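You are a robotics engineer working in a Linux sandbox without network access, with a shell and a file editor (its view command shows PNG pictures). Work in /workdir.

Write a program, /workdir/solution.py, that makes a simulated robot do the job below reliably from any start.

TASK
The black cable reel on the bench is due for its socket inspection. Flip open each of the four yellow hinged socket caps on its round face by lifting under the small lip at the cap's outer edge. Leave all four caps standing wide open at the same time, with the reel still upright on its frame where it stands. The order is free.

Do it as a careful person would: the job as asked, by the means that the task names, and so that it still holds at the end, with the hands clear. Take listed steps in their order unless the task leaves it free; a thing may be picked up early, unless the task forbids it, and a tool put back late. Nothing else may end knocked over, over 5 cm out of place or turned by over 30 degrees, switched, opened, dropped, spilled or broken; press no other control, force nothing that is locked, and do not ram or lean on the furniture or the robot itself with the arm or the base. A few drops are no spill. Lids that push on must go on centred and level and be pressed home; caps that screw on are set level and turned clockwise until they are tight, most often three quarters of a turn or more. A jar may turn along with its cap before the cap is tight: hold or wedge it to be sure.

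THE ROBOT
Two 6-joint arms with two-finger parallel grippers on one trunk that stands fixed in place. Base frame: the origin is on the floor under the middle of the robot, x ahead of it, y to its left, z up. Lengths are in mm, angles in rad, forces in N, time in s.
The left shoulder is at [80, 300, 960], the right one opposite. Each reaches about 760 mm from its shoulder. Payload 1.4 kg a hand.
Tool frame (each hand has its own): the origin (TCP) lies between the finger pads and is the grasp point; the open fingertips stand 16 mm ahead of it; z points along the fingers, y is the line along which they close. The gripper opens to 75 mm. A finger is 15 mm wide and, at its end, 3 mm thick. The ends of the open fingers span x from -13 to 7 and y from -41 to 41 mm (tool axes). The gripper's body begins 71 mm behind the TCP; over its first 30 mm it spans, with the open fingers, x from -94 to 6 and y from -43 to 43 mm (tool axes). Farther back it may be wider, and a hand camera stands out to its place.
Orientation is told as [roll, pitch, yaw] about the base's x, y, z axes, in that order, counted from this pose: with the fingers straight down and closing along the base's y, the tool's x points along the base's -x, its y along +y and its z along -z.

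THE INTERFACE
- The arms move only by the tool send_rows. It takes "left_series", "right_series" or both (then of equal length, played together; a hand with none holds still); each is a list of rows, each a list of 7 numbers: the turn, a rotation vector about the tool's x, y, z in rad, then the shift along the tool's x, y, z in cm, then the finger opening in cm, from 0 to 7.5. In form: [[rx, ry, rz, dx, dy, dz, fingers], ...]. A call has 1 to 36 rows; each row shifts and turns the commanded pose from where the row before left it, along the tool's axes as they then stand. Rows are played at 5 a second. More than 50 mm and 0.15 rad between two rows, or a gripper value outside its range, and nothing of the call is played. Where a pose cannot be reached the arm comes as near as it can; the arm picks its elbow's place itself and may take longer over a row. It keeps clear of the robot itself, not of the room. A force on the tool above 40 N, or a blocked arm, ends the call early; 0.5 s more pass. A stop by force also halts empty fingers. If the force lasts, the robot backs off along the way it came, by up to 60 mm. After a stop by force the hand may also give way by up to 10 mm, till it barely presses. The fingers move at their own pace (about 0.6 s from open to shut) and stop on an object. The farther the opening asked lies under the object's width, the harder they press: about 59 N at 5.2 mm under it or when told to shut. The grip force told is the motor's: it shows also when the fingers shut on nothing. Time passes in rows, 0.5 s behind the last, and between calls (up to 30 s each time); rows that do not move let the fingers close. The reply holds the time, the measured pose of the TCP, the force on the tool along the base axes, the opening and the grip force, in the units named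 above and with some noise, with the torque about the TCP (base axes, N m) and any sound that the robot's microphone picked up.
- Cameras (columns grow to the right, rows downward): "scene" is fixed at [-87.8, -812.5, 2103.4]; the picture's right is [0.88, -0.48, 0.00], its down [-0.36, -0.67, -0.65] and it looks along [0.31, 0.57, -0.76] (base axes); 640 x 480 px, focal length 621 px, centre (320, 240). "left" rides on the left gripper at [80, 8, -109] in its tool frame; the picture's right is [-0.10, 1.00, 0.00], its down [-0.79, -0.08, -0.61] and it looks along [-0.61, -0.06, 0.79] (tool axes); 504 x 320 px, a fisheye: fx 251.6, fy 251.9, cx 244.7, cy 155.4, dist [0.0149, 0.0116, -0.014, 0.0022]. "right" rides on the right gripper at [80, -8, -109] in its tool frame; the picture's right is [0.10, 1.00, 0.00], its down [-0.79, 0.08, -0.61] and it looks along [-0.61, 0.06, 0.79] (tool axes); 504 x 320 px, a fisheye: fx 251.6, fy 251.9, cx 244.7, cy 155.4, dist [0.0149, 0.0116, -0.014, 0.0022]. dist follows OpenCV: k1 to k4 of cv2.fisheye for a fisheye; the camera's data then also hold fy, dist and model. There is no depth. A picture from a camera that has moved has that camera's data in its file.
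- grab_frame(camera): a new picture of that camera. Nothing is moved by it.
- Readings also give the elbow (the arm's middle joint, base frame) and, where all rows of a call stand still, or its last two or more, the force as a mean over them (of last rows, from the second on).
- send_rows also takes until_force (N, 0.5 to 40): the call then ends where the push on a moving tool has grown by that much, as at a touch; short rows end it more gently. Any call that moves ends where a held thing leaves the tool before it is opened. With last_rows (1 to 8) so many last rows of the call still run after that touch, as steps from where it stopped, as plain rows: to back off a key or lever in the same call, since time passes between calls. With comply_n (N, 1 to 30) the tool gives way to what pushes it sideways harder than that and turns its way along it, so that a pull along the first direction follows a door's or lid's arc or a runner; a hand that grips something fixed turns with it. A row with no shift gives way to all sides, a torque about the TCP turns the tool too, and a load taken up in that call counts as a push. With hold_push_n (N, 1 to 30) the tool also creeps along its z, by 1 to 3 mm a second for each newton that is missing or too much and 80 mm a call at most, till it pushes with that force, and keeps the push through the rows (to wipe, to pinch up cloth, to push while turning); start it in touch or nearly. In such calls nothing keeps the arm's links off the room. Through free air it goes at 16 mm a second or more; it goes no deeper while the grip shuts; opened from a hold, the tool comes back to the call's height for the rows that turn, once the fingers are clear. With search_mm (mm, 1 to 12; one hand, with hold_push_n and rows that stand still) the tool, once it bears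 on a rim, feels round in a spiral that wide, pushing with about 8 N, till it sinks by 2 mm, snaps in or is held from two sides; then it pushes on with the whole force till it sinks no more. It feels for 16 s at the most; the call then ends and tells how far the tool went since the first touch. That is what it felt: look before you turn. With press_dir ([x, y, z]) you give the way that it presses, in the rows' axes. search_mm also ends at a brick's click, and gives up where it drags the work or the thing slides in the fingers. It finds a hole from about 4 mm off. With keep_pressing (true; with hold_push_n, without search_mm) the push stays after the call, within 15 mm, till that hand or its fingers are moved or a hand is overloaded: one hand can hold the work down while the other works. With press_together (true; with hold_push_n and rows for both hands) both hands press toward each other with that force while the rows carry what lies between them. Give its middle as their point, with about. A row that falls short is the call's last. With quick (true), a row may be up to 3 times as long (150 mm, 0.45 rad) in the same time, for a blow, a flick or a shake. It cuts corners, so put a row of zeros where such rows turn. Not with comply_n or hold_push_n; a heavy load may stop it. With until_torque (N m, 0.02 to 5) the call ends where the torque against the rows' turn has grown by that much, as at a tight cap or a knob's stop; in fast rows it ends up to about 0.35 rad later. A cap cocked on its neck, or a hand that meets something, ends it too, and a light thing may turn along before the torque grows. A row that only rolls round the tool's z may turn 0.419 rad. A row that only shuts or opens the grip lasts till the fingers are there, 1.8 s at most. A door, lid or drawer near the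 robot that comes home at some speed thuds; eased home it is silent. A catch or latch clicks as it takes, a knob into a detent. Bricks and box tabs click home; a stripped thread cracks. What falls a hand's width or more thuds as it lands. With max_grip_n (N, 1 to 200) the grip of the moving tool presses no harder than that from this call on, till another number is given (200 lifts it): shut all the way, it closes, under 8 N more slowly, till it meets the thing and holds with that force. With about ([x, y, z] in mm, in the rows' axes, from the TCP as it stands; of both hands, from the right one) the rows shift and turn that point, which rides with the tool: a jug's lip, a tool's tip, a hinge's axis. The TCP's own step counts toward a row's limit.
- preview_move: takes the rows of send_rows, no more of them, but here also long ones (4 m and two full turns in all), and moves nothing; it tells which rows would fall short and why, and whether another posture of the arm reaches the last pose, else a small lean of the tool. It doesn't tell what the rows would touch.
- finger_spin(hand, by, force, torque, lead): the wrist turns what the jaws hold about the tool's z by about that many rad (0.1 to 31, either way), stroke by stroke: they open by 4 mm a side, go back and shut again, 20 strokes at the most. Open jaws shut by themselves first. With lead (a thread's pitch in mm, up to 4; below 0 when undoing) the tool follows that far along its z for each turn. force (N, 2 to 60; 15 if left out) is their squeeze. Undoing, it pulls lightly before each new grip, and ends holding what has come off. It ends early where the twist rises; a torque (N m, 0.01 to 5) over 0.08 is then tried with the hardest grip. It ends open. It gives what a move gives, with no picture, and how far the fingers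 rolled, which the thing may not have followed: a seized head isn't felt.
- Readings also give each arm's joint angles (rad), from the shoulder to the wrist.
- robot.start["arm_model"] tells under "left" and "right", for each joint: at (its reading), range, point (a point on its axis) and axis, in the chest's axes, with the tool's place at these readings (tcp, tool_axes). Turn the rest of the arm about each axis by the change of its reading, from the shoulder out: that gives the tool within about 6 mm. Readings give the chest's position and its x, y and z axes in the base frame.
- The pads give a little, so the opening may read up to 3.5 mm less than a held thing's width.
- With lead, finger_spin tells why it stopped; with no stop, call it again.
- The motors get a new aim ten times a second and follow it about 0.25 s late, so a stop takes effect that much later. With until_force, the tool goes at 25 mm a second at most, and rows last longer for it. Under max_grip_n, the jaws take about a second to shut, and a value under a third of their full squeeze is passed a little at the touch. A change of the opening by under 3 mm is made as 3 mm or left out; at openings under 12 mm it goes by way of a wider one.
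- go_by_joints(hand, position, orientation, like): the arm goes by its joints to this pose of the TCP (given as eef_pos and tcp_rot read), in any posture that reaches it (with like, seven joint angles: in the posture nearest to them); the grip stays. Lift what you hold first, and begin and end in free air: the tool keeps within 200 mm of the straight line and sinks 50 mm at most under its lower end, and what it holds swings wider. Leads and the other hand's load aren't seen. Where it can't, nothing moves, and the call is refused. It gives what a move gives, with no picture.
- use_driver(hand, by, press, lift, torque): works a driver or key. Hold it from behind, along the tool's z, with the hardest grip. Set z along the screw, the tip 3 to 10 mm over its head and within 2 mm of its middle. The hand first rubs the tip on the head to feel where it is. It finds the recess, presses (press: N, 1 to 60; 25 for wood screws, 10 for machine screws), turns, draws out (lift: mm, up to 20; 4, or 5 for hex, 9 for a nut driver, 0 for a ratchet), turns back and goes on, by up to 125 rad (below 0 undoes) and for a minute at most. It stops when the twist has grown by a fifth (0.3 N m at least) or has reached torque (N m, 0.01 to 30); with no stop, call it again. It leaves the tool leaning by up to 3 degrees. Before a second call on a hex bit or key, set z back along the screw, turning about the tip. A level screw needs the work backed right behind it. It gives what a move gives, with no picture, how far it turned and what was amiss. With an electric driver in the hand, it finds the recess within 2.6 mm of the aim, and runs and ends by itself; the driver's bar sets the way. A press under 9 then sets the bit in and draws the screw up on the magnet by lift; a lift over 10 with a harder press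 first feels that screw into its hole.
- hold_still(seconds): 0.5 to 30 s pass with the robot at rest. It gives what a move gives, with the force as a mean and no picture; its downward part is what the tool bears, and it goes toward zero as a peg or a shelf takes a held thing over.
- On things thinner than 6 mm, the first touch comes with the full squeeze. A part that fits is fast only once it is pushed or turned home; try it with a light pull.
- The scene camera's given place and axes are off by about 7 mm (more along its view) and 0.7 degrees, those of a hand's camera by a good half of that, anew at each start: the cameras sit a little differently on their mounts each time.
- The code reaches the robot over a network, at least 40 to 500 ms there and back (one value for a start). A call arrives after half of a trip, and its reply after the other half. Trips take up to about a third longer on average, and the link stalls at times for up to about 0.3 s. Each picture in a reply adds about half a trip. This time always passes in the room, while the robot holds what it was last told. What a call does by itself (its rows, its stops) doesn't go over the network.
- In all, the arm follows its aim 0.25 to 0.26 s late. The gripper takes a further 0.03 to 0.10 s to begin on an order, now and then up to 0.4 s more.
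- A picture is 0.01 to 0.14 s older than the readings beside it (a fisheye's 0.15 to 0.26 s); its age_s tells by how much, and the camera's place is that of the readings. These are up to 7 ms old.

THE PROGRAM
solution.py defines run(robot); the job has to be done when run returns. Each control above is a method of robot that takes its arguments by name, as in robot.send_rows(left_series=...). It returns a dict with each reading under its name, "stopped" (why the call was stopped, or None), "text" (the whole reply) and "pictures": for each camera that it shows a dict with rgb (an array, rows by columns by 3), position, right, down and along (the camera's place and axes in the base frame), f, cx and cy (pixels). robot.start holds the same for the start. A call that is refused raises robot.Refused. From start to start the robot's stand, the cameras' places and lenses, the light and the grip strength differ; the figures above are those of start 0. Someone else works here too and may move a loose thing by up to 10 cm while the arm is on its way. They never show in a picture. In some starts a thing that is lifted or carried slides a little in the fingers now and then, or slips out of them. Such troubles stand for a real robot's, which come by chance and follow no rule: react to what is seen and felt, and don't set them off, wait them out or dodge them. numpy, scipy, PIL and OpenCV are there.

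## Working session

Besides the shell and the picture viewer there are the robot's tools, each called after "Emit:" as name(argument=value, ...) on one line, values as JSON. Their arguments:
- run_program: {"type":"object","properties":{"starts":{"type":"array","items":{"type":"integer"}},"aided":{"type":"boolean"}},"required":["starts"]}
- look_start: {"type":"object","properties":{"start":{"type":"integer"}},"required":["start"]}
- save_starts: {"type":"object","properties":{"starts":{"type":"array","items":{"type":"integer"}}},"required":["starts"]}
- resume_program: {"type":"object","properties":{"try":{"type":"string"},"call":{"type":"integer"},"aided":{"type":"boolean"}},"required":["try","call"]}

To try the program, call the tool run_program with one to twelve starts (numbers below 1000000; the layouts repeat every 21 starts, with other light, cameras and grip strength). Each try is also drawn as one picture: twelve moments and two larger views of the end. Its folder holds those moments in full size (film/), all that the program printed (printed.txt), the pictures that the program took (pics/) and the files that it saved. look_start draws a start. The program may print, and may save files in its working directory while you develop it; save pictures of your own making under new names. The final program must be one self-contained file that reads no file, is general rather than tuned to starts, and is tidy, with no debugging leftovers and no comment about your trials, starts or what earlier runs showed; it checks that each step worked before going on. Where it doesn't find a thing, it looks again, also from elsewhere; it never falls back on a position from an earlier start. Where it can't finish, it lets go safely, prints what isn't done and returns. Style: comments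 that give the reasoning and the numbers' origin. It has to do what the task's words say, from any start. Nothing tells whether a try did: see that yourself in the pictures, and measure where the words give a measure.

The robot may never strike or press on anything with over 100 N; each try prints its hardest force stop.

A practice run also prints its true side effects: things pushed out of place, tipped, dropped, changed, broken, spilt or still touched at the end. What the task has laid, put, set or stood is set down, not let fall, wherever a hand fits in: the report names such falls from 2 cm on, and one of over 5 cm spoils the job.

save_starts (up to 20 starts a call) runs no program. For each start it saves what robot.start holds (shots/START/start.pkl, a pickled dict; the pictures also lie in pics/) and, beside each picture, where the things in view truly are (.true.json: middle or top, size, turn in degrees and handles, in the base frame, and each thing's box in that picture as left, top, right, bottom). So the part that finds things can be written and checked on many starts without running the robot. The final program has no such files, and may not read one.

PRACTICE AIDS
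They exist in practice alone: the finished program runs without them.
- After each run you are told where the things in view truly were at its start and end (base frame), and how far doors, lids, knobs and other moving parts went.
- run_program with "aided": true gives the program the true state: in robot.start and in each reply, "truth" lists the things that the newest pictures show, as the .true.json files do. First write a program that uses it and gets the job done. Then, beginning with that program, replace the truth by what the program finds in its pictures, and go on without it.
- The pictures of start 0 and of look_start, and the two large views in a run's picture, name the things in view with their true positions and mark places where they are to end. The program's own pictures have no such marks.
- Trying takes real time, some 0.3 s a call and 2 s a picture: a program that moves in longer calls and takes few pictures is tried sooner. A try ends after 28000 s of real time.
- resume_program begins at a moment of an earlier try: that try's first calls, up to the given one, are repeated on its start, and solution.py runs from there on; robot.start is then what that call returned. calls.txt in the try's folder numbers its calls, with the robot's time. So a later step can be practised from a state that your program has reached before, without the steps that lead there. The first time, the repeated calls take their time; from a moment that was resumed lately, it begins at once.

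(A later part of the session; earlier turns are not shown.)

Emit:
run_program(starts=[500,501,502,503,504,505,506,507,508,509,510,511])

```text
start 500: the program ran to its end; ended at 155 s after 89 calls; force stops 0; side effects: none; picture: runs/020_start500/film.png
truly, at the start (base frame, mm): cable reel first socket flap middle [610.0, 68.0, 1096.0], turned to 0.1 degrees (shut 0.0, open 95.0); cable reel second socket flap middle [610.0, 36.0, 1041.0], turned to -0.0 degrees (shut 0.0, open 95.0); cable reel third socket flap middle [610.0, 91.0, 1009.0], turned to -0.0 degrees (shut 0.0, open 95.0); cable reel fourth socket flap middle [610.0, 123.0, 1064.0], turned to 0.0 degrees (shut 0.0, open 95.0); tall carton long front flap middle [394.0, 304.0, 653.0], turned to 96.0 degrees (shut 0.0, open 190.0); staple gun middle [409.0, -649.0, 914.0], turned -90.0 degrees; paper roll stand far brake knob middle [196.0, 501.0, 605.0], turned to -0.0 degrees (shut 0.0, open 120.0); tall carton short right flap middle [558.0, 200.0, 618.0], turned to 61.7 degrees (shut 0.0, open 190.0); black-taped carton middle [595.0, 535.0, 980.0], turned -93.0 degrees; paper roll stand tear bar middle [-30.0, 552.0, 754.0], turned to -0.0 degrees (shut 0.0, open 18.0); stretch film dispenser middle [769.0, -287.0, 936.0], turned -52.0 degrees
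truly, at the end (base frame, mm): cable reel first socket flap middle [588.0, 76.0, 1069.0], turned to 95.0 degrees (shut 0.0, open 95.0); cable reel second socket flap middle [588.0, 64.0, 1048.0], turned to 95.0 degrees (shut 0.0, open 95.0); cable reel third socket flap middle [588.0, 85.0, 1036.0], turned to 93.8 degrees (shut 0.0, open 95.0); cable reel fourth socket flap middle [588.0, 97.0, 1057.0], turned to 95.0 degrees (shut 0.0, open 95.0); moulded foam insert middle [590.0, 535.0, 1006.0], turned -93.0 degrees; black-taped carton middle [595.0, 535.0, 980.0], turned -93.0 degrees; cable reel drum middle [689.0, 80.0, 1052.0], turned to 1.2 degrees (shut 0.0, open 360.0); staple gun middle [409.0, -649.0, 914.0], turned -90.0 degrees; black-taped carton long back flap middle [696.0, 530.0, 1079.0], turned to 42.0 degrees (shut 0.0, open 190.0); cable reel middle [695.0, 80.0, 1058.0], turned -90.0 degrees
truly, parts that move: cable reel first socket flap turns from 0 (shut) to 95 (open) degrees: 0.1 at the start, 0.1 to 95 on the way, 95 at the end; cable reel second socket flap turns from 0 (shut) to 95 (open) degrees: -0 at the start, -0 to 95 on the way, 95 at the end; cable reel third socket flap turns from 0 (shut) to 95 (open) degrees: -0 at the start, -0 to 95 on the way, 93.8 at the end; cable reel fourth socket flap turns from 0 (shut) to 95 (open) degrees: 0 at the start, 0 to 95 on the way, 95 at the end; tall carton long front flap turns from 0 (shut) to 190 (open) degrees: 96 at the start, 96 to 96 on the way, 96 at the end; paper roll stand far brake knob turns from 0 (shut) to 120 (open) degrees: -0 at the start, -0 to -0 on the way, -0 at the end; tall carton short right flap turns from 0 (shut) to 190 (open) degrees: 61.7 at the start, 61.7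 to 61.7 on the way, 61.7 at the end; paper roll stand tear bar turns from 0 (shut) to 18 (open) degrees: -0 at the start, -0 to -0 on the way, -0 at the end
All four caps stand wide open.

start 501: the program ran to its end; ended at 154 s after 93 calls; force stops 0; side effects: none; picture: runs/020_start501/film.png
truly, at the start (base frame, mm): cable reel first socket flap middle [660.0, 68.0, 1096.0], turned to 0.1 degrees (shut 0.0, open 95.0); cable reel second socket flap middle [660.0, 36.0, 1041.0], turned to -0.0 degrees (shut 0.0, open 95.0); cable reel third socket flap middle [660.0, 91.0, 1009.0], turned to -0.0 degrees (shut 0.0, open 95.0); cable reel fourth socket flap middle [660.0, 123.0, 1064.0], turned to 0.0 degrees (shut 0.0, open 95.0); tall carton long front flap middle [444.0, 304.0, 653.0], turned to 96.0 degrees (shut 0.0, open 190.0); staple gun lever middle [388.0, -629.0, 914.0], turned to -0.0 degrees (shut 0.0, open 22.0); paper roll stand far brake knob middle [246.0, 501.0, 605.0], turned to -0.0 degrees (shut 0.0, open 120.0); staple gun middle [459.0, -649.0, 914.0], turned -90.0 degrees; paper roll stand tear bar middle [20.0, 552.0, 754.0], turned to -0.0 degrees (shut 0.0, open 18.0); moulded foam insert middle [640.0, 535.0, 1006.0], turned -93.0 degrees; tall carton short right flap middle [608.0, 200.0, 618.0], turned to 61.7 degrees (shut 0.0, open 190.0); black-taped carton middle [645.0, 535.0, 980.0], turned -93.0 degrees
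truly, at the end (base frame, mm): cable reel first socket flap middle [639.0, 75.0, 1069.0], turned to 95.0 degrees (shut 0.0, open 95.0); cable reel second socket flap middle [639.0, 64.0, 1047.0], turned to 95.0 degrees (shut 0.0, open 95.0); cable reel third socket flap middle [639.0, 85.0, 1036.0], turned to 93.9 degrees (shut 0.0, open 95.0); cable reel fourth socket flap middle [639.0, 96.0, 1057.0], turned to 95.0 degrees (shut 0.0, open 95.0); staple gun lever middle [388.0, -629.0, 914.0], turned to -0.0 degrees (shut 0.0, open 22.0); moulded foam insert middle [640.0, 535.0, 1006.0], turned -93.0 degrees; black-taped carton middle [645.0, 535.0, 980.0], turned -93.0 degrees; staple gun middle [459.0, -649.0, 914.0], turned -90.0 degrees
truly, parts that move: cable reel first socket flap turns from 0 (shut) to 95 (open) degrees: 0.1 at the start, 0.1 to 95 on the way, 95 at the end; cable reel second socket flap turns from 0 (shut) to 95 (open) degrees: -0 at the start, -0 to 95 on the way, 95 at the end; cable reel third socket flap turns from 0 (shut) to 95 (open) degrees: -0 at the start, -0 to 95 on the way, 93.9 at the end; cable reel fourth socket flap turns from 0 (shut) to 95 (open) degrees: 0 at the start, 0 to 95 on the way, 95 at the end; tall carton long front flap turns from 0 (shut) to 190 (open) degrees: 96 at the start, 96 to 96 on the way, 96 at the end; staple gun lever turns from 0 (shut) to 22 (open) degrees: -0 at the start, -0 to -0 on the way, -0 at the end; paper roll stand far brake knob turns from 0 (shut) to 120 (open) degrees: -0 at the start, -0 to -0 on the way, -0 at the end; paper roll stand tear bar turns from 0 (shut) to 18 (open) degrees: -0 at the start, -0 to -0 on the way, -0 at the end
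All four caps stand wide open.

start 502: the program ran to its end; ended at 137 s after 88 calls; force stops 0; side effects: none; picture: runs/020_start502/film.png
truly, at the start (base frame, mm): cable reel first socket flap middle [610.0, 68.0, 1096.0], turned to 0.1 degrees (shut 0.0, open 95.0); cable reel second socket flap middle [610.0, 36.0, 1041.0], turned to -0.0 degrees (shut 0.0, open 95.0); cable reel third socket flap middle [610.0, 91.0, 1009.0], turned to -0.0 degrees (shut 0.0, open 95.0); cable reel fourth socket flap middle [610.0, 123.0, 1064.0], turned to 0.0 degrees (shut 0.0, open 95.0); tall carton long front flap middle [394.0, 304.0, 653.0], turned to 96.0 degrees (shut 0.0, open 190.0); staple gun middle [409.0, -649.0, 914.0], turned -90.0 degrees; paper roll stand far brake knob middle [196.0, 501.0, 605.0], turned to -0.0 degrees (shut 0.0, open 120.0); moulded foam insert middle [590.0, 535.0, 1006.0], turned -93.0 degrees; black-taped carton middle [595.0, 535.0, 980.0], turned -93.0 degrees; tall carton short right flap middle [558.0, 200.0, 618.0], turned to 61.7 degrees (shut 0.0, open 190.0); paper roll stand tear bar middle [-30.0, 552.0, 754.0], turned to -0.0 degrees (shut 0.0, open 18.0); stretch film dispenser middle [769.0, -287.0, 936.0], turned -52.0 degrees
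truly, at the end (base frame, mm): cable reel first socket flap middle [588.0, 75.0, 1069.0], turned to 95.0 degrees (shut 0.0, open 95.0); cable reel second socket flap middle [587.0, 64.0, 1048.0], turned to 95.0 degrees (shut 0.0, open 95.0); cable reel third socket flap middle [587.0, 85.0, 1036.0], turned to 94.0 degrees (shut 0.0, open 95.0); cable reel fourth socket flap middle [588.0, 96.0, 1057.0], turned to 95.0 degrees (shut 0.0, open 95.0); moulded foam insert middle [590.0, 535.0, 1006.0], turned -93.0 degrees; black-taped carton middle [595.0, 535.0, 980.0], turned -93.0 degrees; cable reel drum middle [688.0, 80.0, 1052.0], turned to 0.7 degrees (shut 0.0, open 360.0); staple gun middle [409.0, -649.0, 914.0], turned -90.0 degrees; black-taped carton long back flap middle [696.0, 530.0, 1079.0], turned to 42.0 degrees (shut 0.0, open 190.0); cable reel middle [694.0, 80.0, 1058.0], turned -90.0 degrees; stretch film dispenser middle [769.0, -287.0, 936.0], turned -52.0 degrees
truly, parts that move: cable reel first socket flap turns from 0 (shut) to 95 (open) degrees: 0.1 at the start, 0.1 to 95 on the way, 95 at the end; cable reel second socket flap turns from 0 (shut) to 95 (open) degrees: -0 at the start, -0 to 95 on the way, 95 at the end; cable reel third socket flap turns from 0 (shut) to 95 (open) degrees: -0 at the start, -0 to 95 on the way, 94 at the end; cable reel fourth socket flap turns from 0 (shut) to 95 (open) degrees: 0 at the start, 0 to 95 on the way, 95 at the end; tall carton long front flap turns from 0 (shut) to 190 (open) degrees: 96 at the start, 96 to 96 on the way, 96 at the end; paper roll stand far brake knob turns from 0 (shut) to 120 (open) degrees: -0 at the start, -0 to -0 on the way, -0 at the end; tall carton short right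 flap turns from 0 (shut) to 190 (open) degrees: 61.7 at the start, 61.7 to 61.7 on the way, 61.7 at the end; paper roll stand tear bar turns from 0 (shut) to 18 (open) degrees: -0 at the start, -0 to -0 on the way, -0 at the end
All four caps stand wide open.

start 503: the program ran to its end; ended at 130 s after 90 calls; force stops 0; side effects: none; picture: runs/020_start503/film.png
truly, at the start (base frame, mm): cable reel first socket flap middle [610.0, 68.0, 1096.0], turned to 0.1 degrees (shut 0.0, open 95.0); cable reel second socket flap middle [610.0, 36.0, 1041.0], turned to -0.0 degrees (shut 0.0, open 95.0); cable reel third socket flap middle [610.0, 91.0, 1009.0], turned to -0.0 degrees (shut 0.0, open 95.0); cable reel fourth socket flap middle [610.0, 123.0, 1064.0], turned to 0.0 degrees (shut 0.0, open 95.0); tall carton long front flap middle [394.0, 304.0, 653.0], turned to 96.0 degrees (shut 0.0, open 190.0); staple gun lever middle [338.0, -629.0, 914.0], turned to -0.0 degrees (shut 0.0, open 22.0); staple gun middle [409.0, -649.0, 914.0], turned -90.0 degrees; paper roll stand far brake knob middle [196.0, 501.0, 605.0], turned to -0.0 degrees (shut 0.0, open 120.0); moulded foam insert middle [590.0, 535.0, 1006.0], turned -93.0 degrees; black-taped carton middle [595.0, 535.0, 980.0], turned -93.0 degrees; tall carton short right flap middle [558.0, 200.0, 618.0], turned to 61.7 degrees (shut 0.0, open 190.0); paper roll stand tear bar middle [-30.0, 552.0, 754.0], turned to -0.0 degrees (shut 0.0, open 18.0); stretch film dispenser middle [769.0, -287.0, 936.0], turned -52.0 degrees
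truly, at the end (base frame, mm): cable reel first socket flap middle [588.0, 75.0, 1069.0], turned to 95.0 degrees (shut 0.0, open 95.0); cable reel second socket flap middle [588.0, 64.0, 1048.0], turned to 95.0 degrees (shut 0.0, open 95.0); cable reel third socket flap middle [588.0, 85.0, 1036.0], turned to 94.0 degrees (shut 0.0, open 95.0); cable reel fourth socket flap middle [588.0, 96.0, 1057.0], turned to 95.0 degrees (shut 0.0, open 95.0); moulded foam insert middle [590.0, 535.0, 1006.0], turned -93.0 degrees; black-taped carton middle [595.0, 535.0, 980.0], turned -93.0 degrees; staple gun lever middle [338.0, -629.0, 914.0], turned to -0.0 degrees (shut 0.0, open 22.0); cable reel drum middle [689.0, 80.0, 1052.0], turned to 1.0 degrees (shut 0.0, open 360.0); staple gun middle [409.0, -649.0, 914.0], turned -90.0 degrees; black-taped carton long back flap middle [696.0, 530.0, 1079.0], turned to 42.0 degrees (shut 0.0, open 190.0); cable reel middle [694.0, 80.0, 1058.0], turned -90.0 degrees; stretch film dispenser middle [769.0, -287.0, 936.0], turned -52.0 degrees
truly, parts that move: cable reel first socket flap turns from 0 (shut) to 95 (open) degrees: 0.1 at the start, 0.1 to 95 on the way, 95 at the end; cable reel second socket flap turns from 0 (shut) to 95 (open) degrees: -0 at the start, -0 to 95 on the way, 95 at the end; cable reel third socket flap turns from 0 (shut) to 95 (open) degrees: -0 at the start, -0 to 95 on the way, 94 at the end; cable reel fourth socket flap turns from 0 (shut) to 95 (open) degrees: 0 at the start, 0 to 95 on the way, 95 at the end; tall carton long front flap turns from 0 (shut) to 190 (open) degrees: 96 at the start, 96 to 96 on the way, 96 at the end; staple gun lever turns from 0 (shut) to 22 (open) degrees: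 -0 at the start, -0 to -0 on the way, -0 at the end; paper roll stand far brake knob turns from 0 (shut) to 120 (open) degrees: -0 at the start, -0 to -0 on the way, -0 at the end; tall carton short right flap turns from 0 (shut) to 190 (open) degrees: 61.7 at the start, 61.7 to 61.7 on the way, 61.7 at the end
All four caps stand wide open.

start 504: the program ran to its end; ended at 119 s after 88 calls; force stops 0; side effects: none; picture: runs/020_start504/film.png
truly, at the start (base frame, mm): cable reel first socket flap middle [560.0, 68.0, 1096.0], turned to 0.1 degrees (shut 0.0, open 95.0); cable reel second socket flap middle [560.0, 36.0, 1041.0], turned to -0.0 degrees (shut 0.0, open 95.0); cable reel third socket flap middle [560.0, 91.0, 1009.0], turned to -0.0 degrees (shut 0.0, open 95.0); cable reel fourth socket flap middle [560.0, 123.0, 1064.0], turned to 0.0 degrees (shut 0.0, open 95.0); staple gun lever middle [288.0, -629.0, 914.0], turned to -0.0 degrees (shut 0.0, open 22.0); staple gun middle [359.0, -649.0, 914.0], turned -90.0 degrees; moulded foam insert middle [540.0, 535.0, 1006.0], turned -93.0 degrees; black-taped carton middle [545.0, 535.0, 980.0], turned -93.0 degrees; staple gun magazine slider middle [403.0, -753.0, 914.0], slid to 0.0 (shut 0.0, open 90.0); tall carton long front flap middle [344.0, 304.0, 653.0], turned to 96.0 degrees (shut 0.0, open 190.0); cable reel drum middle [637.0, 80.0, 1052.0], turned to 0.2 degrees (shut 0.0, open 360.0); black-taped carton long back flap middle [646.0, 530.0, 1079.0], turned to 42.0 degrees (shut 0.0, open 190.0); cable reel middle [643.0, 80.0, 1058.0], turned -90.0 degrees
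truly, at the end (base frame, mm): cable reel first socket flap middle [538.0, 75.0, 1069.0], turned to 95.0 degrees (shut 0.0, open 95.0); cable reel second socket flap middle [538.0, 64.0, 1048.0], turned to 95.0 degrees (shut 0.0, open 95.0); cable reel third socket flap middle [538.0, 85.0, 1036.0], turned to 94.1 degrees (shut 0.0, open 95.0); cable reel fourth socket flap middle [538.0, 97.0, 1057.0], turned to 95.0 degrees (shut 0.0, open 95.0); moulded foam insert middle [540.0, 535.0, 1006.0], turned -93.0 degrees; cable reel drum middle [639.0, 80.0, 1052.0], turned to 1.5 degrees (shut 0.0, open 360.0); black-taped carton middle [545.0, 535.0, 980.0], turned -93.0 degrees; black-taped carton long back flap middle [646.0, 530.0, 1079.0], turned to 42.0 degrees (shut 0.0, open 190.0); cable reel middle [645.0, 80.0, 1058.0], turned -90.0 degrees; stretch film dispenser middle [719.0, -287.0, 936.0], turned -52.0 degrees; staple gun middle [359.0, -649.0, 914.0], turned -90.0 degrees
truly, parts that move: cable reel first socket flap turns from 0 (shut) to 95 (open) degrees: 0.1 at the start, 0.1 to 95 on the way, 95 at the end; cable reel second socket flap turns from 0 (shut) to 95 (open) degrees: -0 at the start, -0 to 95 on the way, 95 at the end; cable reel third socket flap turns from 0 (shut) to 95 (open) degrees: -0 at the start, -0 to 95 on the way, 94.1 at the end; cable reel fourth socket flap turns from 0 (shut) to 95 (open) degrees: 0 at the start, 0 to 95 on the way, 95 at the end; staple gun lever turns from 0 (shut) to 22 (open) degrees: -0 at the start, -0 to -0 on the way, -0 at the end; staple gun magazine slider slides from 0 (shut) to 90 (open) mm: 0 at the start, 0 to 0 on the way, 0 at the end; tall carton long front flap turns from 0 (shut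) to 190 (open) degrees: 96 at the start, 96 to 96 on the way, 96 at the end; cable reel drum turns from 0 (shut) to 360 (open) degrees: 0.2 at the start, 0.1 to 1.8 on the way, 1.5 at the end
All four caps stand wide open.

start 505: the program ran to its end; ended at 130 s after 97 calls; force stops 0; side effects: none; picture: runs/020_start505/film.png
truly, at the start (base frame, mm): cable reel first socket flap middle [660.0, 68.0, 1096.0], turned to 0.1 degrees (shut 0.0, open 95.0); cable reel second socket flap middle [660.0, 36.0, 1041.0], turned to -0.0 degrees (shut 0.0, open 95.0); cable reel third socket flap middle [660.0, 91.0, 1009.0], turned to -0.0 degrees (shut 0.0, open 95.0); cable reel fourth socket flap middle [660.0, 123.0, 1064.0], turned to 0.0 degrees (shut 0.0, open 95.0); tall carton long front flap middle [444.0, 304.0, 653.0], turned to 96.0 degrees (shut 0.0, open 190.0); staple gun lever middle [388.0, -629.0, 914.0], turned to -0.0 degrees (shut 0.0, open 22.0); paper roll stand far brake knob middle [246.0, 501.0, 605.0], turned to -0.0 degrees (shut 0.0, open 120.0); staple gun middle [459.0, -649.0, 914.0], turned -90.0 degrees; paper roll stand tear bar middle [20.0, 552.0, 754.0], turned to -0.0 degrees (shut 0.0, open 18.0); moulded foam insert middle [640.0, 535.0, 1006.0], turned -93.0 degrees; tall carton short right flap middle [608.0, 200.0, 618.0], turned to 61.7 degrees (shut 0.0, open 190.0); black-taped carton middle [645.0, 535.0, 980.0], turned -93.0 degrees
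truly, at the end (base frame, mm): cable reel first socket flap middle [639.0, 75.0, 1069.0], turned to 95.0 degrees (shut 0.0, open 95.0); cable reel second socket flap middle [638.0, 64.0, 1047.0], turned to 95.0 degrees (shut 0.0, open 95.0); cable reel third socket flap middle [638.0, 85.0, 1036.0], turned to 94.0 degrees (shut 0.0, open 95.0); cable reel fourth socket flap middle [639.0, 96.0, 1057.0], turned to 95.0 degrees (shut 0.0, open 95.0); staple gun lever middle [388.0, -629.0, 914.0], turned to -0.0 degrees (shut 0.0, open 22.0); moulded foam insert middle [640.0, 535.0, 1006.0], turned -93.0 degrees; black-taped carton middle [645.0, 535.0, 980.0], turned -93.0 degrees; staple gun middle [459.0, -649.0, 914.0], turned -90.0 degrees
truly, parts that move: cable reel first socket flap turns from 0 (shut) to 95 (open) degrees: 0.1 at the start, 0.1 to 95 on the way, 95 at the end; cable reel second socket flap turns from 0 (shut) to 95 (open) degrees: -0 at the start, -0 to 95 on the way, 95 at the end; cable reel third socket flap turns from 0 (shut) to 95 (open) degrees: -0 at the start, -0 to 95 on the way, 94 at the end; cable reel fourth socket flap turns from 0 (shut) to 95 (open) degrees: 0 at the start, 0 to 95 on the way, 95 at the end; tall carton long front flap turns from 0 (shut) to 190 (open) degrees: 96 at the start, 96 to 96 on the way, 96 at the end; staple gun lever turns from 0 (shut) to 22 (open) degrees: -0 at the start, -0 to -0 on the way, -0 at the end; paper roll stand far brake knob turns from 0 (shut) to 120 (open) degrees: -0 at the start, -0 to -0 on the way, -0 at the end; paper roll stand tear bar turns from 0 (shut) to 18 (open) degrees: -0 at the start, -0 to -0 on the way, -0 at the end
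All four caps stand wide open.

start 506: the program ran to its end; ended at 137 s after 96 calls; force stops 0; side effects: none; picture: runs/020_start506/film.png
truly, at the start (base frame, mm): cable reel first socket flap middle [610.0, 68.0, 1096.0], turned to 0.1 degrees (shut 0.0, open 95.0); cable reel second socket flap middle [610.0, 36.0, 1041.0], turned to -0.0 degrees (shut 0.0, open 95.0); cable reel third socket flap middle [610.0, 91.0, 1009.0], turned to -0.0 degrees (shut 0.0, open 95.0); cable reel fourth socket flap middle [610.0, 123.0, 1064.0], turned to 0.0 degrees (shut 0.0, open 95.0); tall carton long front flap middle [394.0, 304.0, 653.0], turned to 96.0 degrees (shut 0.0, open 190.0); staple gun middle [409.0, -649.0, 914.0], turned -90.0 degrees; paper roll stand far brake knob middle [196.0, 501.0, 605.0], turned to -0.0 degrees (shut 0.0, open 120.0); moulded foam insert middle [590.0, 535.0, 1006.0], turned -93.0 degrees; black-taped carton middle [595.0, 535.0, 980.0], turned -93.0 degrees; tall carton short right flap middle [558.0, 200.0, 618.0], turned to 61.7 degrees (shut 0.0, open 190.0); paper roll stand tear bar middle [-30.0, 552.0, 754.0], turned to -0.0 degrees (shut 0.0, open 18.0); stretch film dispenser middle [769.0, -287.0, 936.0], turned -52.0 degrees
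truly, at the end (base frame, mm): cable reel first socket flap middle [588.0, 75.0, 1069.0], turned to 95.0 degrees (shut 0.0, open 95.0); cable reel second socket flap middle [587.0, 64.0, 1048.0], turned to 95.0 degrees (shut 0.0, open 95.0); cable reel third socket flap middle [587.0, 85.0, 1036.0], turned to 94.1 degrees (shut 0.0, open 95.0); cable reel fourth socket flap middle [588.0, 96.0, 1057.0], turned to 95.0 degrees (shut 0.0, open 95.0); moulded foam insert middle [590.0, 535.0, 1006.0], turned -93.0 degrees; black-taped carton middle [595.0, 535.0, 980.0], turned -93.0 degrees; staple gun middle [409.0, -649.0, 914.0], turned -90.0 degrees; cable reel drum middle [688.0, 80.0, 1052.0], turned to 0.9 degrees (shut 0.0, open 360.0); black-taped carton long back flap middle [696.0, 530.0, 1079.0], turned to 42.0 degrees (shut 0.0, open 190.0); stretch film dispenser middle [769.0, -287.0, 936.0], turned -52.0 degrees
truly, parts that move: cable reel first socket flap turns from 0 (shut) to 95 (open) degrees: 0.1 at the start, 0.1 to 95 on the way, 95 at the end; cable reel second socket flap turns from 0 (shut) to 95 (open) degrees: -0 at the start, -0 to 95 on the way, 95 at the end; cable reel third socket flap turns from 0 (shut) to 95 (open) degrees: -0 at the start, -0 to 95 on the way, 94.1 at the end; cable reel fourth socket flap turns from 0 (shut) to 95 (open) degrees: 0 at the start, 0 to 95 on the way, 95 at the end; tall carton long front flap turns from 0 (shut) to 190 (open) degrees: 96 at the start, 96 to 96 on the way, 96 at the end; paper roll stand far brake knob turns from 0 (shut) to 120 (open) degrees: -0 at the start, -0 to -0 on the way, -0 at the end; tall carton short right flap turns from 0 (shut) to 190 (open) degrees: 61.7 at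 the start, 61.7 to 61.7 on the way, 61.7 at the end; paper roll stand tear bar turns from 0 (shut) to 18 (open) degrees: -0 at the start, -0 to -0 on the way, -0 at the end
All four caps stand wide open.

start 507: the program ran to its end; ended at 123 s after 88 calls; force stops 0; side effects: none; picture: runs/020_start507/film.png
truly, at the start (base frame, mm): cable reel first socket flap middle [560.0, 68.0, 1096.0], turned to 0.1 degrees (shut 0.0, open 95.0); cable reel second socket flap middle [560.0, 36.0, 1041.0], turned to -0.0 degrees (shut 0.0, open 95.0); cable reel third socket flap middle [560.0, 91.0, 1009.0], turned to -0.0 degrees (shut 0.0, open 95.0); cable reel fourth socket flap middle [560.0, 123.0, 1064.0], turned to 0.0 degrees (shut 0.0, open 95.0); staple gun lever middle [288.0, -629.0, 914.0], turned to -0.0 degrees (shut 0.0, open 22.0); staple gun middle [359.0, -649.0, 914.0], turned -90.0 degrees; moulded foam insert middle [540.0, 535.0, 1006.0], turned -93.0 degrees; black-taped carton middle [545.0, 535.0, 980.0], turned -93.0 degrees; staple gun magazine slider middle [403.0, -753.0, 914.0], slid to 0.0 (shut 0.0, open 90.0); tall carton long front flap middle [344.0, 304.0, 653.0], turned to 96.0 degrees (shut 0.0, open 190.0); cable reel drum middle [637.0, 80.0, 1052.0], turned to 0.2 degrees (shut 0.0, open 360.0); black-taped carton long back flap middle [646.0, 530.0, 1079.0], turned to 42.0 degrees (shut 0.0, open 190.0); cable reel middle [643.0, 80.0, 1058.0], turned -90.0 degrees
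truly, at the end (base frame, mm): cable reel first socket flap middle [539.0, 75.0, 1069.0], turned to 95.0 degrees (shut 0.0, open 95.0); cable reel second socket flap middle [538.0, 63.0, 1048.0], turned to 95.0 degrees (shut 0.0, open 95.0); cable reel third socket flap middle [538.0, 84.0, 1036.0], turned to 94.1 degrees (shut 0.0, open 95.0); cable reel fourth socket flap middle [539.0, 96.0, 1057.0], turned to 95.0 degrees (shut 0.0, open 95.0); moulded foam insert middle [540.0, 535.0, 1006.0], turned -93.0 degrees; black-taped carton middle [545.0, 535.0, 980.0], turned -93.0 degrees; cable reel drum middle [639.0, 79.0, 1052.0], turned to 1.4 degrees (shut 0.0, open 360.0); black-taped carton long back flap middle [646.0, 530.0, 1079.0], turned to 42.0 degrees (shut 0.0, open 190.0); cable reel middle [645.0, 79.0, 1058.0], turned -90.0 degrees; stretch film dispenser middle [719.0, -287.0, 936.0], turned -52.0 degrees; staple gun middle [359.0, -649.0, 914.0], turned -90.0 degrees
truly, parts that move: cable reel first socket flap turns from 0 (shut) to 95 (open) degrees: 0.1 at the start, 0.1 to 95 on the way, 95 at the end; cable reel second socket flap turns from 0 (shut) to 95 (open) degrees: -0 at the start, -0 to 95 on the way, 95 at the end; cable reel third socket flap turns from 0 (shut) to 95 (open) degrees: -0 at the start, -0 to 95 on the way, 94.1 at the end; cable reel fourth socket flap turns from 0 (shut) to 95 (open) degrees: 0 at the start, 0 to 95 on the way, 95 at the end; staple gun lever turns from 0 (shut) to 22 (open) degrees: -0 at the start, -0 to -0 on the way, -0 at the end; staple gun magazine slider slides from 0 (shut) to 90 (open) mm: 0 at the start, 0 to 0 on the way, 0 at the end; tall carton long front flap turns from 0 (shut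) to 190 (open) degrees: 96 at the start, 96 to 96 on the way, 96 at the end; cable reel drum turns from 0 (shut) to 360 (open) degrees: 0.2 at the start, -0.3 to 1.8 on the way, 1.4 at the end
All four caps stand wide open.

start 508: the program ran to its end; ended at 138 s after 96 calls; force stops 0; side effects: none; picture: runs/020_start508/film.png
truly, at the start (base frame, mm): cable reel first socket flap middle [660.0, 68.0, 1096.0], turned to 0.1 degrees (shut 0.0, open 95.0); cable reel second socket flap middle [660.0, 36.0, 1041.0], turned to -0.0 degrees (shut 0.0, open 95.0); cable reel third socket flap middle [660.0, 91.0, 1009.0], turned to -0.0 degrees (shut 0.0, open 95.0); cable reel fourth socket flap middle [660.0, 123.0, 1064.0], turned to 0.0 degrees (shut 0.0, open 95.0); tall carton long front flap middle [444.0, 304.0, 653.0], turned to 96.0 degrees (shut 0.0, open 190.0); staple gun lever middle [388.0, -629.0, 914.0], turned to -0.0 degrees (shut 0.0, open 22.0); paper roll stand far brake knob middle [246.0, 501.0, 605.0], turned to -0.0 degrees (shut 0.0, open 120.0); staple gun middle [459.0, -649.0, 914.0], turned -90.0 degrees; paper roll stand tear bar middle [20.0, 552.0, 754.0], turned to -0.0 degrees (shut 0.0, open 18.0); tall carton short right flap middle [608.0, 200.0, 618.0], turned to 61.7 degrees (shut 0.0, open 190.0); black-taped carton middle [645.0, 535.0, 980.0], turned -93.0 degrees
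truly, at the end (base frame, mm): cable reel first socket flap middle [638.0, 75.0, 1069.0], turned to 95.0 degrees (shut 0.0, open 95.0); cable reel second socket flap middle [638.0, 64.0, 1048.0], turned to 95.0 degrees (shut 0.0, open 95.0); cable reel third socket flap middle [638.0, 85.0, 1036.0], turned to 94.0 degrees (shut 0.0, open 95.0); cable reel fourth socket flap middle [638.0, 96.0, 1057.0], turned to 95.0 degrees (shut 0.0, open 95.0); staple gun lever middle [388.0, -629.0, 914.0], turned to -0.0 degrees (shut 0.0, open 22.0); staple gun middle [459.0, -649.0, 914.0], turned -90.0 degrees; moulded foam insert middle [640.0, 535.0, 1006.0], turned -93.0 degrees; black-taped carton middle [645.0, 535.0, 980.0], turned -93.0 degrees
truly, parts that move: cable reel first socket flap turns from 0 (shut) to 95 (open) degrees: 0.1 at the start, 0.1 to 95 on the way, 95 at the end; cable reel second socket flap turns from 0 (shut) to 95 (open) degrees: -0 at the start, -0 to 95 on the way, 95 at the end; cable reel third socket flap turns from 0 (shut) to 95 (open) degrees: -0 at the start, -0 to 95 on the way, 94 at the end; cable reel fourth socket flap turns from 0 (shut) to 95 (open) degrees: 0 at the start, 0 to 95 on the way, 95 at the end; tall carton long front flap turns from 0 (shut) to 190 (open) degrees: 96 at the start, 96 to 96 on the way, 96 at the end; staple gun lever turns from 0 (shut) to 22 (open) degrees: -0 at the start, -0 to -0 on the way, -0 at the end; paper roll stand far brake knob turns from 0 (shut) to 120 (open) degrees: -0 at the start, -0 to -0 on the way, -0 at the end; paper roll stand tear bar turns from 0 (shut) to 18 (open) degrees: -0 at the start, -0 to -0 on the way, -0 at the end
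All four caps stand wide open.

start 509: the program ran to its end; ended at 141 s after 92 calls; force stops 0; side effects: none; picture: runs/020_start509/film.png
truly, at the start (base frame, mm): cable reel first socket flap middle [610.0, 68.0, 1096.0], turned to 0.1 degrees (shut 0.0, open 95.0); cable reel second socket flap middle [610.0, 36.0, 1041.0], turned to -0.0 degrees (shut 0.0, open 95.0); cable reel third socket flap middle [610.0, 91.0, 1009.0], turned to -0.0 degrees (shut 0.0, open 95.0); cable reel fourth socket flap middle [610.0, 123.0, 1064.0], turned to 0.0 degrees (shut 0.0, open 95.0); tall carton long front flap middle [394.0, 304.0, 653.0], turned to 96.0 degrees (shut 0.0, open 190.0); staple gun lever middle [338.0, -629.0, 914.0], turned to -0.0 degrees (shut 0.0, open 22.0); staple gun middle [409.0, -649.0, 914.0], turned -90.0 degrees; paper roll stand far brake knob middle [196.0, 501.0, 605.0], turned to -0.0 degrees (shut 0.0, open 120.0); moulded foam insert middle [590.0, 535.0, 1006.0], turned -93.0 degrees; tall carton short right flap middle [558.0, 200.0, 618.0], turned to 61.7 degrees (shut 0.0, open 190.0); black-taped carton middle [595.0, 535.0, 980.0], turned -93.0 degrees; paper roll stand tear bar middle [-30.0, 552.0, 754.0], turned to -0.0 degrees (shut 0.0, open 18.0); stretch film dispenser middle [769.0, -287.0, 936.0], turned -52.0 degrees
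truly, at the end (base frame, mm): cable reel first socket flap middle [588.0, 75.0, 1069.0], turned to 95.0 degrees (shut 0.0, open 95.0); cable reel second socket flap middle [588.0, 64.0, 1048.0], turned to 95.0 degrees (shut 0.0, open 95.0); cable reel third socket flap middle [588.0, 85.0, 1036.0], turned to 94.0 degrees (shut 0.0, open 95.0); cable reel fourth socket flap middle [588.0, 96.0, 1057.0], turned to 95.0 degrees (shut 0.0, open 95.0); moulded foam insert middle [590.0, 535.0, 1006.0], turned -93.0 degrees; black-taped carton middle [595.0, 535.0, 980.0], turned -93.0 degrees; cable reel drum middle [689.0, 80.0, 1052.0], turned to 1.5 degrees (shut 0.0, open 360.0); staple gun middle [409.0, -649.0, 914.0], turned -90.0 degrees; black-taped carton long back flap middle [696.0, 530.0, 1079.0], turned to 42.0 degrees (shut 0.0, open 190.0); cable reel middle [694.0, 80.0, 1058.0], turned -90.0 degrees; stretch film dispenser middle [769.0, -287.0, 936.0], turned -52.0 degrees
truly, parts that move: cable reel first socket flap turns from 0 (shut) to 95 (open) degrees: 0.1 at the start, 0.1 to 95 on the way, 95 at the end; cable reel second socket flap turns from 0 (shut) to 95 (open) degrees: -0 at the start, -0 to 95 on the way, 95 at the end; cable reel third socket flap turns from 0 (shut) to 95 (open) degrees: -0 at the start, -0 to 95 on the way, 94 at the end; cable reel fourth socket flap turns from 0 (shut) to 95 (open) degrees: 0 at the start, 0 to 95 on the way, 95 at the end; tall carton long front flap turns from 0 (shut) to 190 (open) degrees: 96 at the start, 96 to 96 on the way, 96 at the end; staple gun lever turns from 0 (shut) to 22 (open) degrees: -0 at the start, -0 to -0 on the way, -0 at the end; paper roll stand far brake knob turns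 from 0 (shut) to 120 (open) degrees: -0 at the start, -0 to -0 on the way, -0 at the end; tall carton short right flap turns from 0 (shut) to 190 (open) degrees: 61.7 at the start, 61.7 to 61.7 on the way, 61.7 at the end
All four caps stand wide open.

start 510: the program ran to its end; ended at 139 s after 88 calls; force stops 0; side effects: none; picture: runs/020_start510/film.png
truly, at the start (base frame, mm): cable reel first socket flap middle [560.0, 68.0, 1096.0], turned to 0.1 degrees (shut 0.0, open 95.0); cable reel second socket flap middle [560.0, 36.0, 1041.0], turned to -0.0 degrees (shut 0.0, open 95.0); cable reel third socket flap middle [560.0, 91.0, 1009.0], turned to -0.0 degrees (shut 0.0, open 95.0); cable reel fourth socket flap middle [560.0, 123.0, 1064.0], turned to 0.0 degrees (shut 0.0, open 95.0); staple gun lever middle [288.0, -629.0, 914.0], turned to -0.0 degrees (shut 0.0, open 22.0); staple gun middle [359.0, -649.0, 914.0], turned -90.0 degrees; moulded foam insert middle [540.0, 535.0, 1006.0], turned -93.0 degrees; black-taped carton middle [545.0, 535.0, 980.0], turned -93.0 degrees; staple gun magazine slider middle [403.0, -753.0, 914.0], slid to 0.0 (shut 0.0, open 90.0); tall carton long front flap middle [344.0, 304.0, 653.0], turned to 96.0 degrees (shut 0.0, open 190.0); cable reel drum middle [637.0, 80.0, 1052.0], turned to 0.2 degrees (shut 0.0, open 360.0); black-taped carton long back flap middle [646.0, 530.0, 1079.0], turned to 42.0 degrees (shut 0.0, open 190.0); cable reel middle [643.0, 80.0, 1058.0], turned -90.0 degrees
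truly, at the end (base frame, mm): cable reel first socket flap middle [539.0, 75.0, 1069.0], turned to 95.0 degrees (shut 0.0, open 95.0); cable reel second socket flap middle [538.0, 63.0, 1048.0], turned to 95.0 degrees (shut 0.0, open 95.0); cable reel third socket flap middle [538.0, 85.0, 1036.0], turned to 93.7 degrees (shut 0.0, open 95.0); cable reel fourth socket flap middle [539.0, 96.0, 1057.0], turned to 95.0 degrees (shut 0.0, open 95.0); moulded foam insert middle [540.0, 535.0, 1006.0], turned -93.0 degrees; black-taped carton middle [545.0, 535.0, 980.0], turned -93.0 degrees; cable reel drum middle [639.0, 80.0, 1052.0], turned to 1.3 degrees (shut 0.0, open 360.0); black-taped carton long back flap middle [646.0, 530.0, 1079.0], turned to 42.0 degrees (shut 0.0, open 190.0); cable reel middle [645.0, 79.0, 1058.0], turned -90.0 degrees; staple gun lever middle [288.0, -629.0, 914.0], turned to -0.0 degrees (shut 0.0, open 22.0); stretch film dispenser middle [719.0, -287.0, 936.0], turned -52.0 degrees; staple gun middle [359.0, -649.0, 914.0], turned -90.0 degrees
truly, parts that move: cable reel first socket flap turns from 0 (shut) to 95 (open) degrees: 0.1 at the start, 0.1 to 95 on the way, 95 at the end; cable reel second socket flap turns from 0 (shut) to 95 (open) degrees: -0 at the start, -0 to 95 on the way, 95 at the end; cable reel third socket flap turns from 0 (shut) to 95 (open) degrees: -0 at the start, -0 to 95 on the way, 93.7 at the end; cable reel fourth socket flap turns from 0 (shut) to 95 (open) degrees: 0 at the start, 0 to 95 on the way, 95 at the end; staple gun lever turns from 0 (shut) to 22 (open) degrees: -0 at the start, -0 to -0 on the way, -0 at the end; staple gun magazine slider slides from 0 (shut) to 90 (open) mm: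 0 at the start, 0 to 0 on the way, 0 at the end; tall carton long front flap turns from 0 (shut) to 190 (open) degrees: 96 at the start, 96 to 96 on the way, 96 at the end; cable reel drum turns from 0 (shut) to 360 (open) degrees: 0.2 at the start, -0.6 to 1.6 on the way, 1.3 at the end
All four caps stand wide open.

start 511: the program ran to its end; ended at 157 s after 89 calls; force stops 0; side effects: none; picture: runs/020_start511/film.png
truly, at the start (base frame, mm): cable reel first socket flap middle [660.0, 68.0, 1096.0], turned to 0.1 degrees (shut 0.0, open 95.0); cable reel second socket flap middle [660.0, 36.0, 1041.0], turned to -0.0 degrees (shut 0.0, open 95.0); cable reel third socket flap middle [660.0, 91.0, 1009.0], turned to -0.0 degrees (shut 0.0, open 95.0); cable reel fourth socket flap middle [660.0, 123.0, 1064.0], turned to 0.0 degrees (shut 0.0, open 95.0); tall carton long front flap middle [444.0, 304.0, 653.0], turned to 96.0 degrees (shut 0.0, open 190.0); staple gun lever middle [388.0, -629.0, 914.0], turned to -0.0 degrees (shut 0.0, open 22.0); paper roll stand far brake knob middle [246.0, 501.0, 605.0], turned to -0.0 degrees (shut 0.0, open 120.0); staple gun middle [459.0, -649.0, 914.0], turned -90.0 degrees; paper roll stand tear bar middle [20.0, 552.0, 754.0], turned to -0.0 degrees (shut 0.0, open 18.0); moulded foam insert middle [640.0, 535.0, 1006.0], turned -93.0 degrees; tall carton short right flap middle [608.0, 200.0, 618.0], turned to 61.7 degrees (shut 0.0, open 190.0); black-taped carton middle [645.0, 535.0, 980.0], turned -93.0 degrees
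truly, at the end (base frame, mm): cable reel first socket flap middle [638.0, 75.0, 1069.0], turned to 95.0 degrees (shut 0.0, open 95.0); cable reel second socket flap middle [638.0, 64.0, 1048.0], turned to 95.0 degrees (shut 0.0, open 95.0); cable reel third socket flap middle [638.0, 85.0, 1036.0], turned to 93.9 degrees (shut 0.0, open 95.0); cable reel fourth socket flap middle [638.0, 96.0, 1057.0], turned to 95.0 degrees (shut 0.0, open 95.0); staple gun lever middle [388.0, -629.0, 914.0], turned to -0.0 degrees (shut 0.0, open 22.0); moulded foam insert middle [640.0, 535.0, 1006.0], turned -93.0 degrees; black-taped carton middle [645.0, 535.0, 980.0], turned -93.0 degrees; staple gun middle [459.0, -649.0, 914.0], turned -90.0 degrees
truly, parts that move: cable reel first socket flap turns from 0 (shut) to 95 (open) degrees: 0.1 at the start, 0 to 95 on the way, 95 at the end; cable reel second socket flap turns from 0 (shut) to 95 (open) degrees: -0 at the start, -0 to 95 on the way, 95 at the end; cable reel third socket flap turns from 0 (shut) to 95 (open) degrees: -0 at the start, -0 to 95 on the way, 93.9 at the end; cable reel fourth socket flap turns from 0 (shut) to 95 (open) degrees: 0 at the start, 0 to 95 on the way, 95 at the end; tall carton long front flap turns from 0 (shut) to 190 (open) degrees: 96 at the start, 96 to 96 on the way, 96 at the end; staple gun lever turns from 0 (shut) to 22 (open) degrees: -0 at the start, -0 to -0 on the way, -0 at the end; paper roll stand far brake knob turns from 0 (shut) to 120 (open) degrees: -0 at the start, -0 to -0 on the way, -0 at the end; paper roll stand tear bar turns from 0 (shut) to 18 (open) degrees: -0 at the start, -0 to -0 on the way, -0 at the end
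All four caps stand wide open.
```

View /workdir/runs/020_start511/film.png

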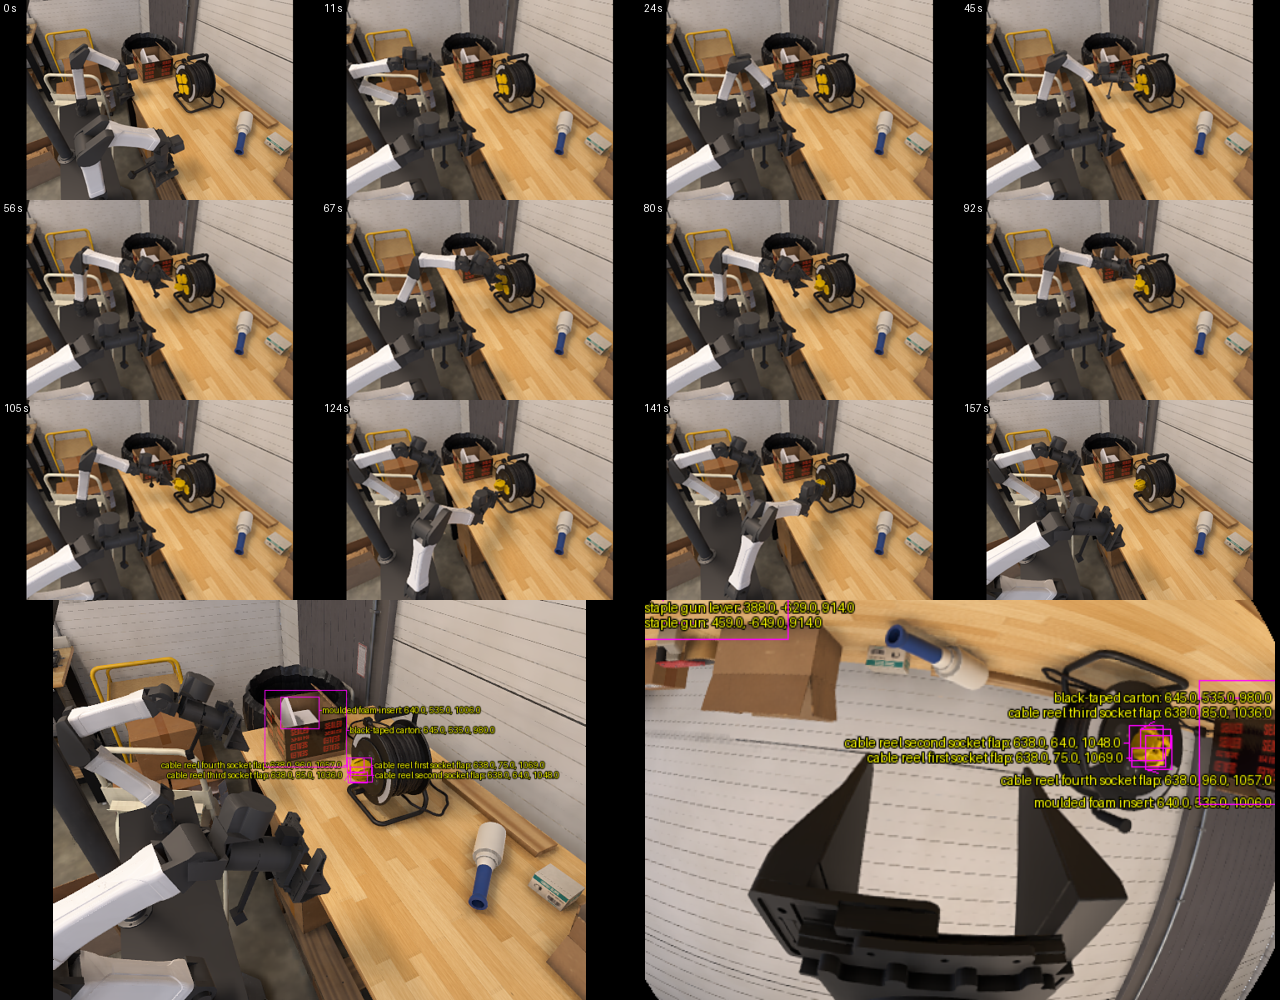

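```bash
cd /workdir && md5sum solution.py runs/020_start511/solution.py; cat runs/020_*/printed.txt | sort | uniq -c
```

```text
a17facce4f28a41cdac521ac0466a8fd  solution.py
a17facce4f28a41cdac521ac0466a8fd  runs/020_start511/solution.py
     12 All four caps stand wide open.
```

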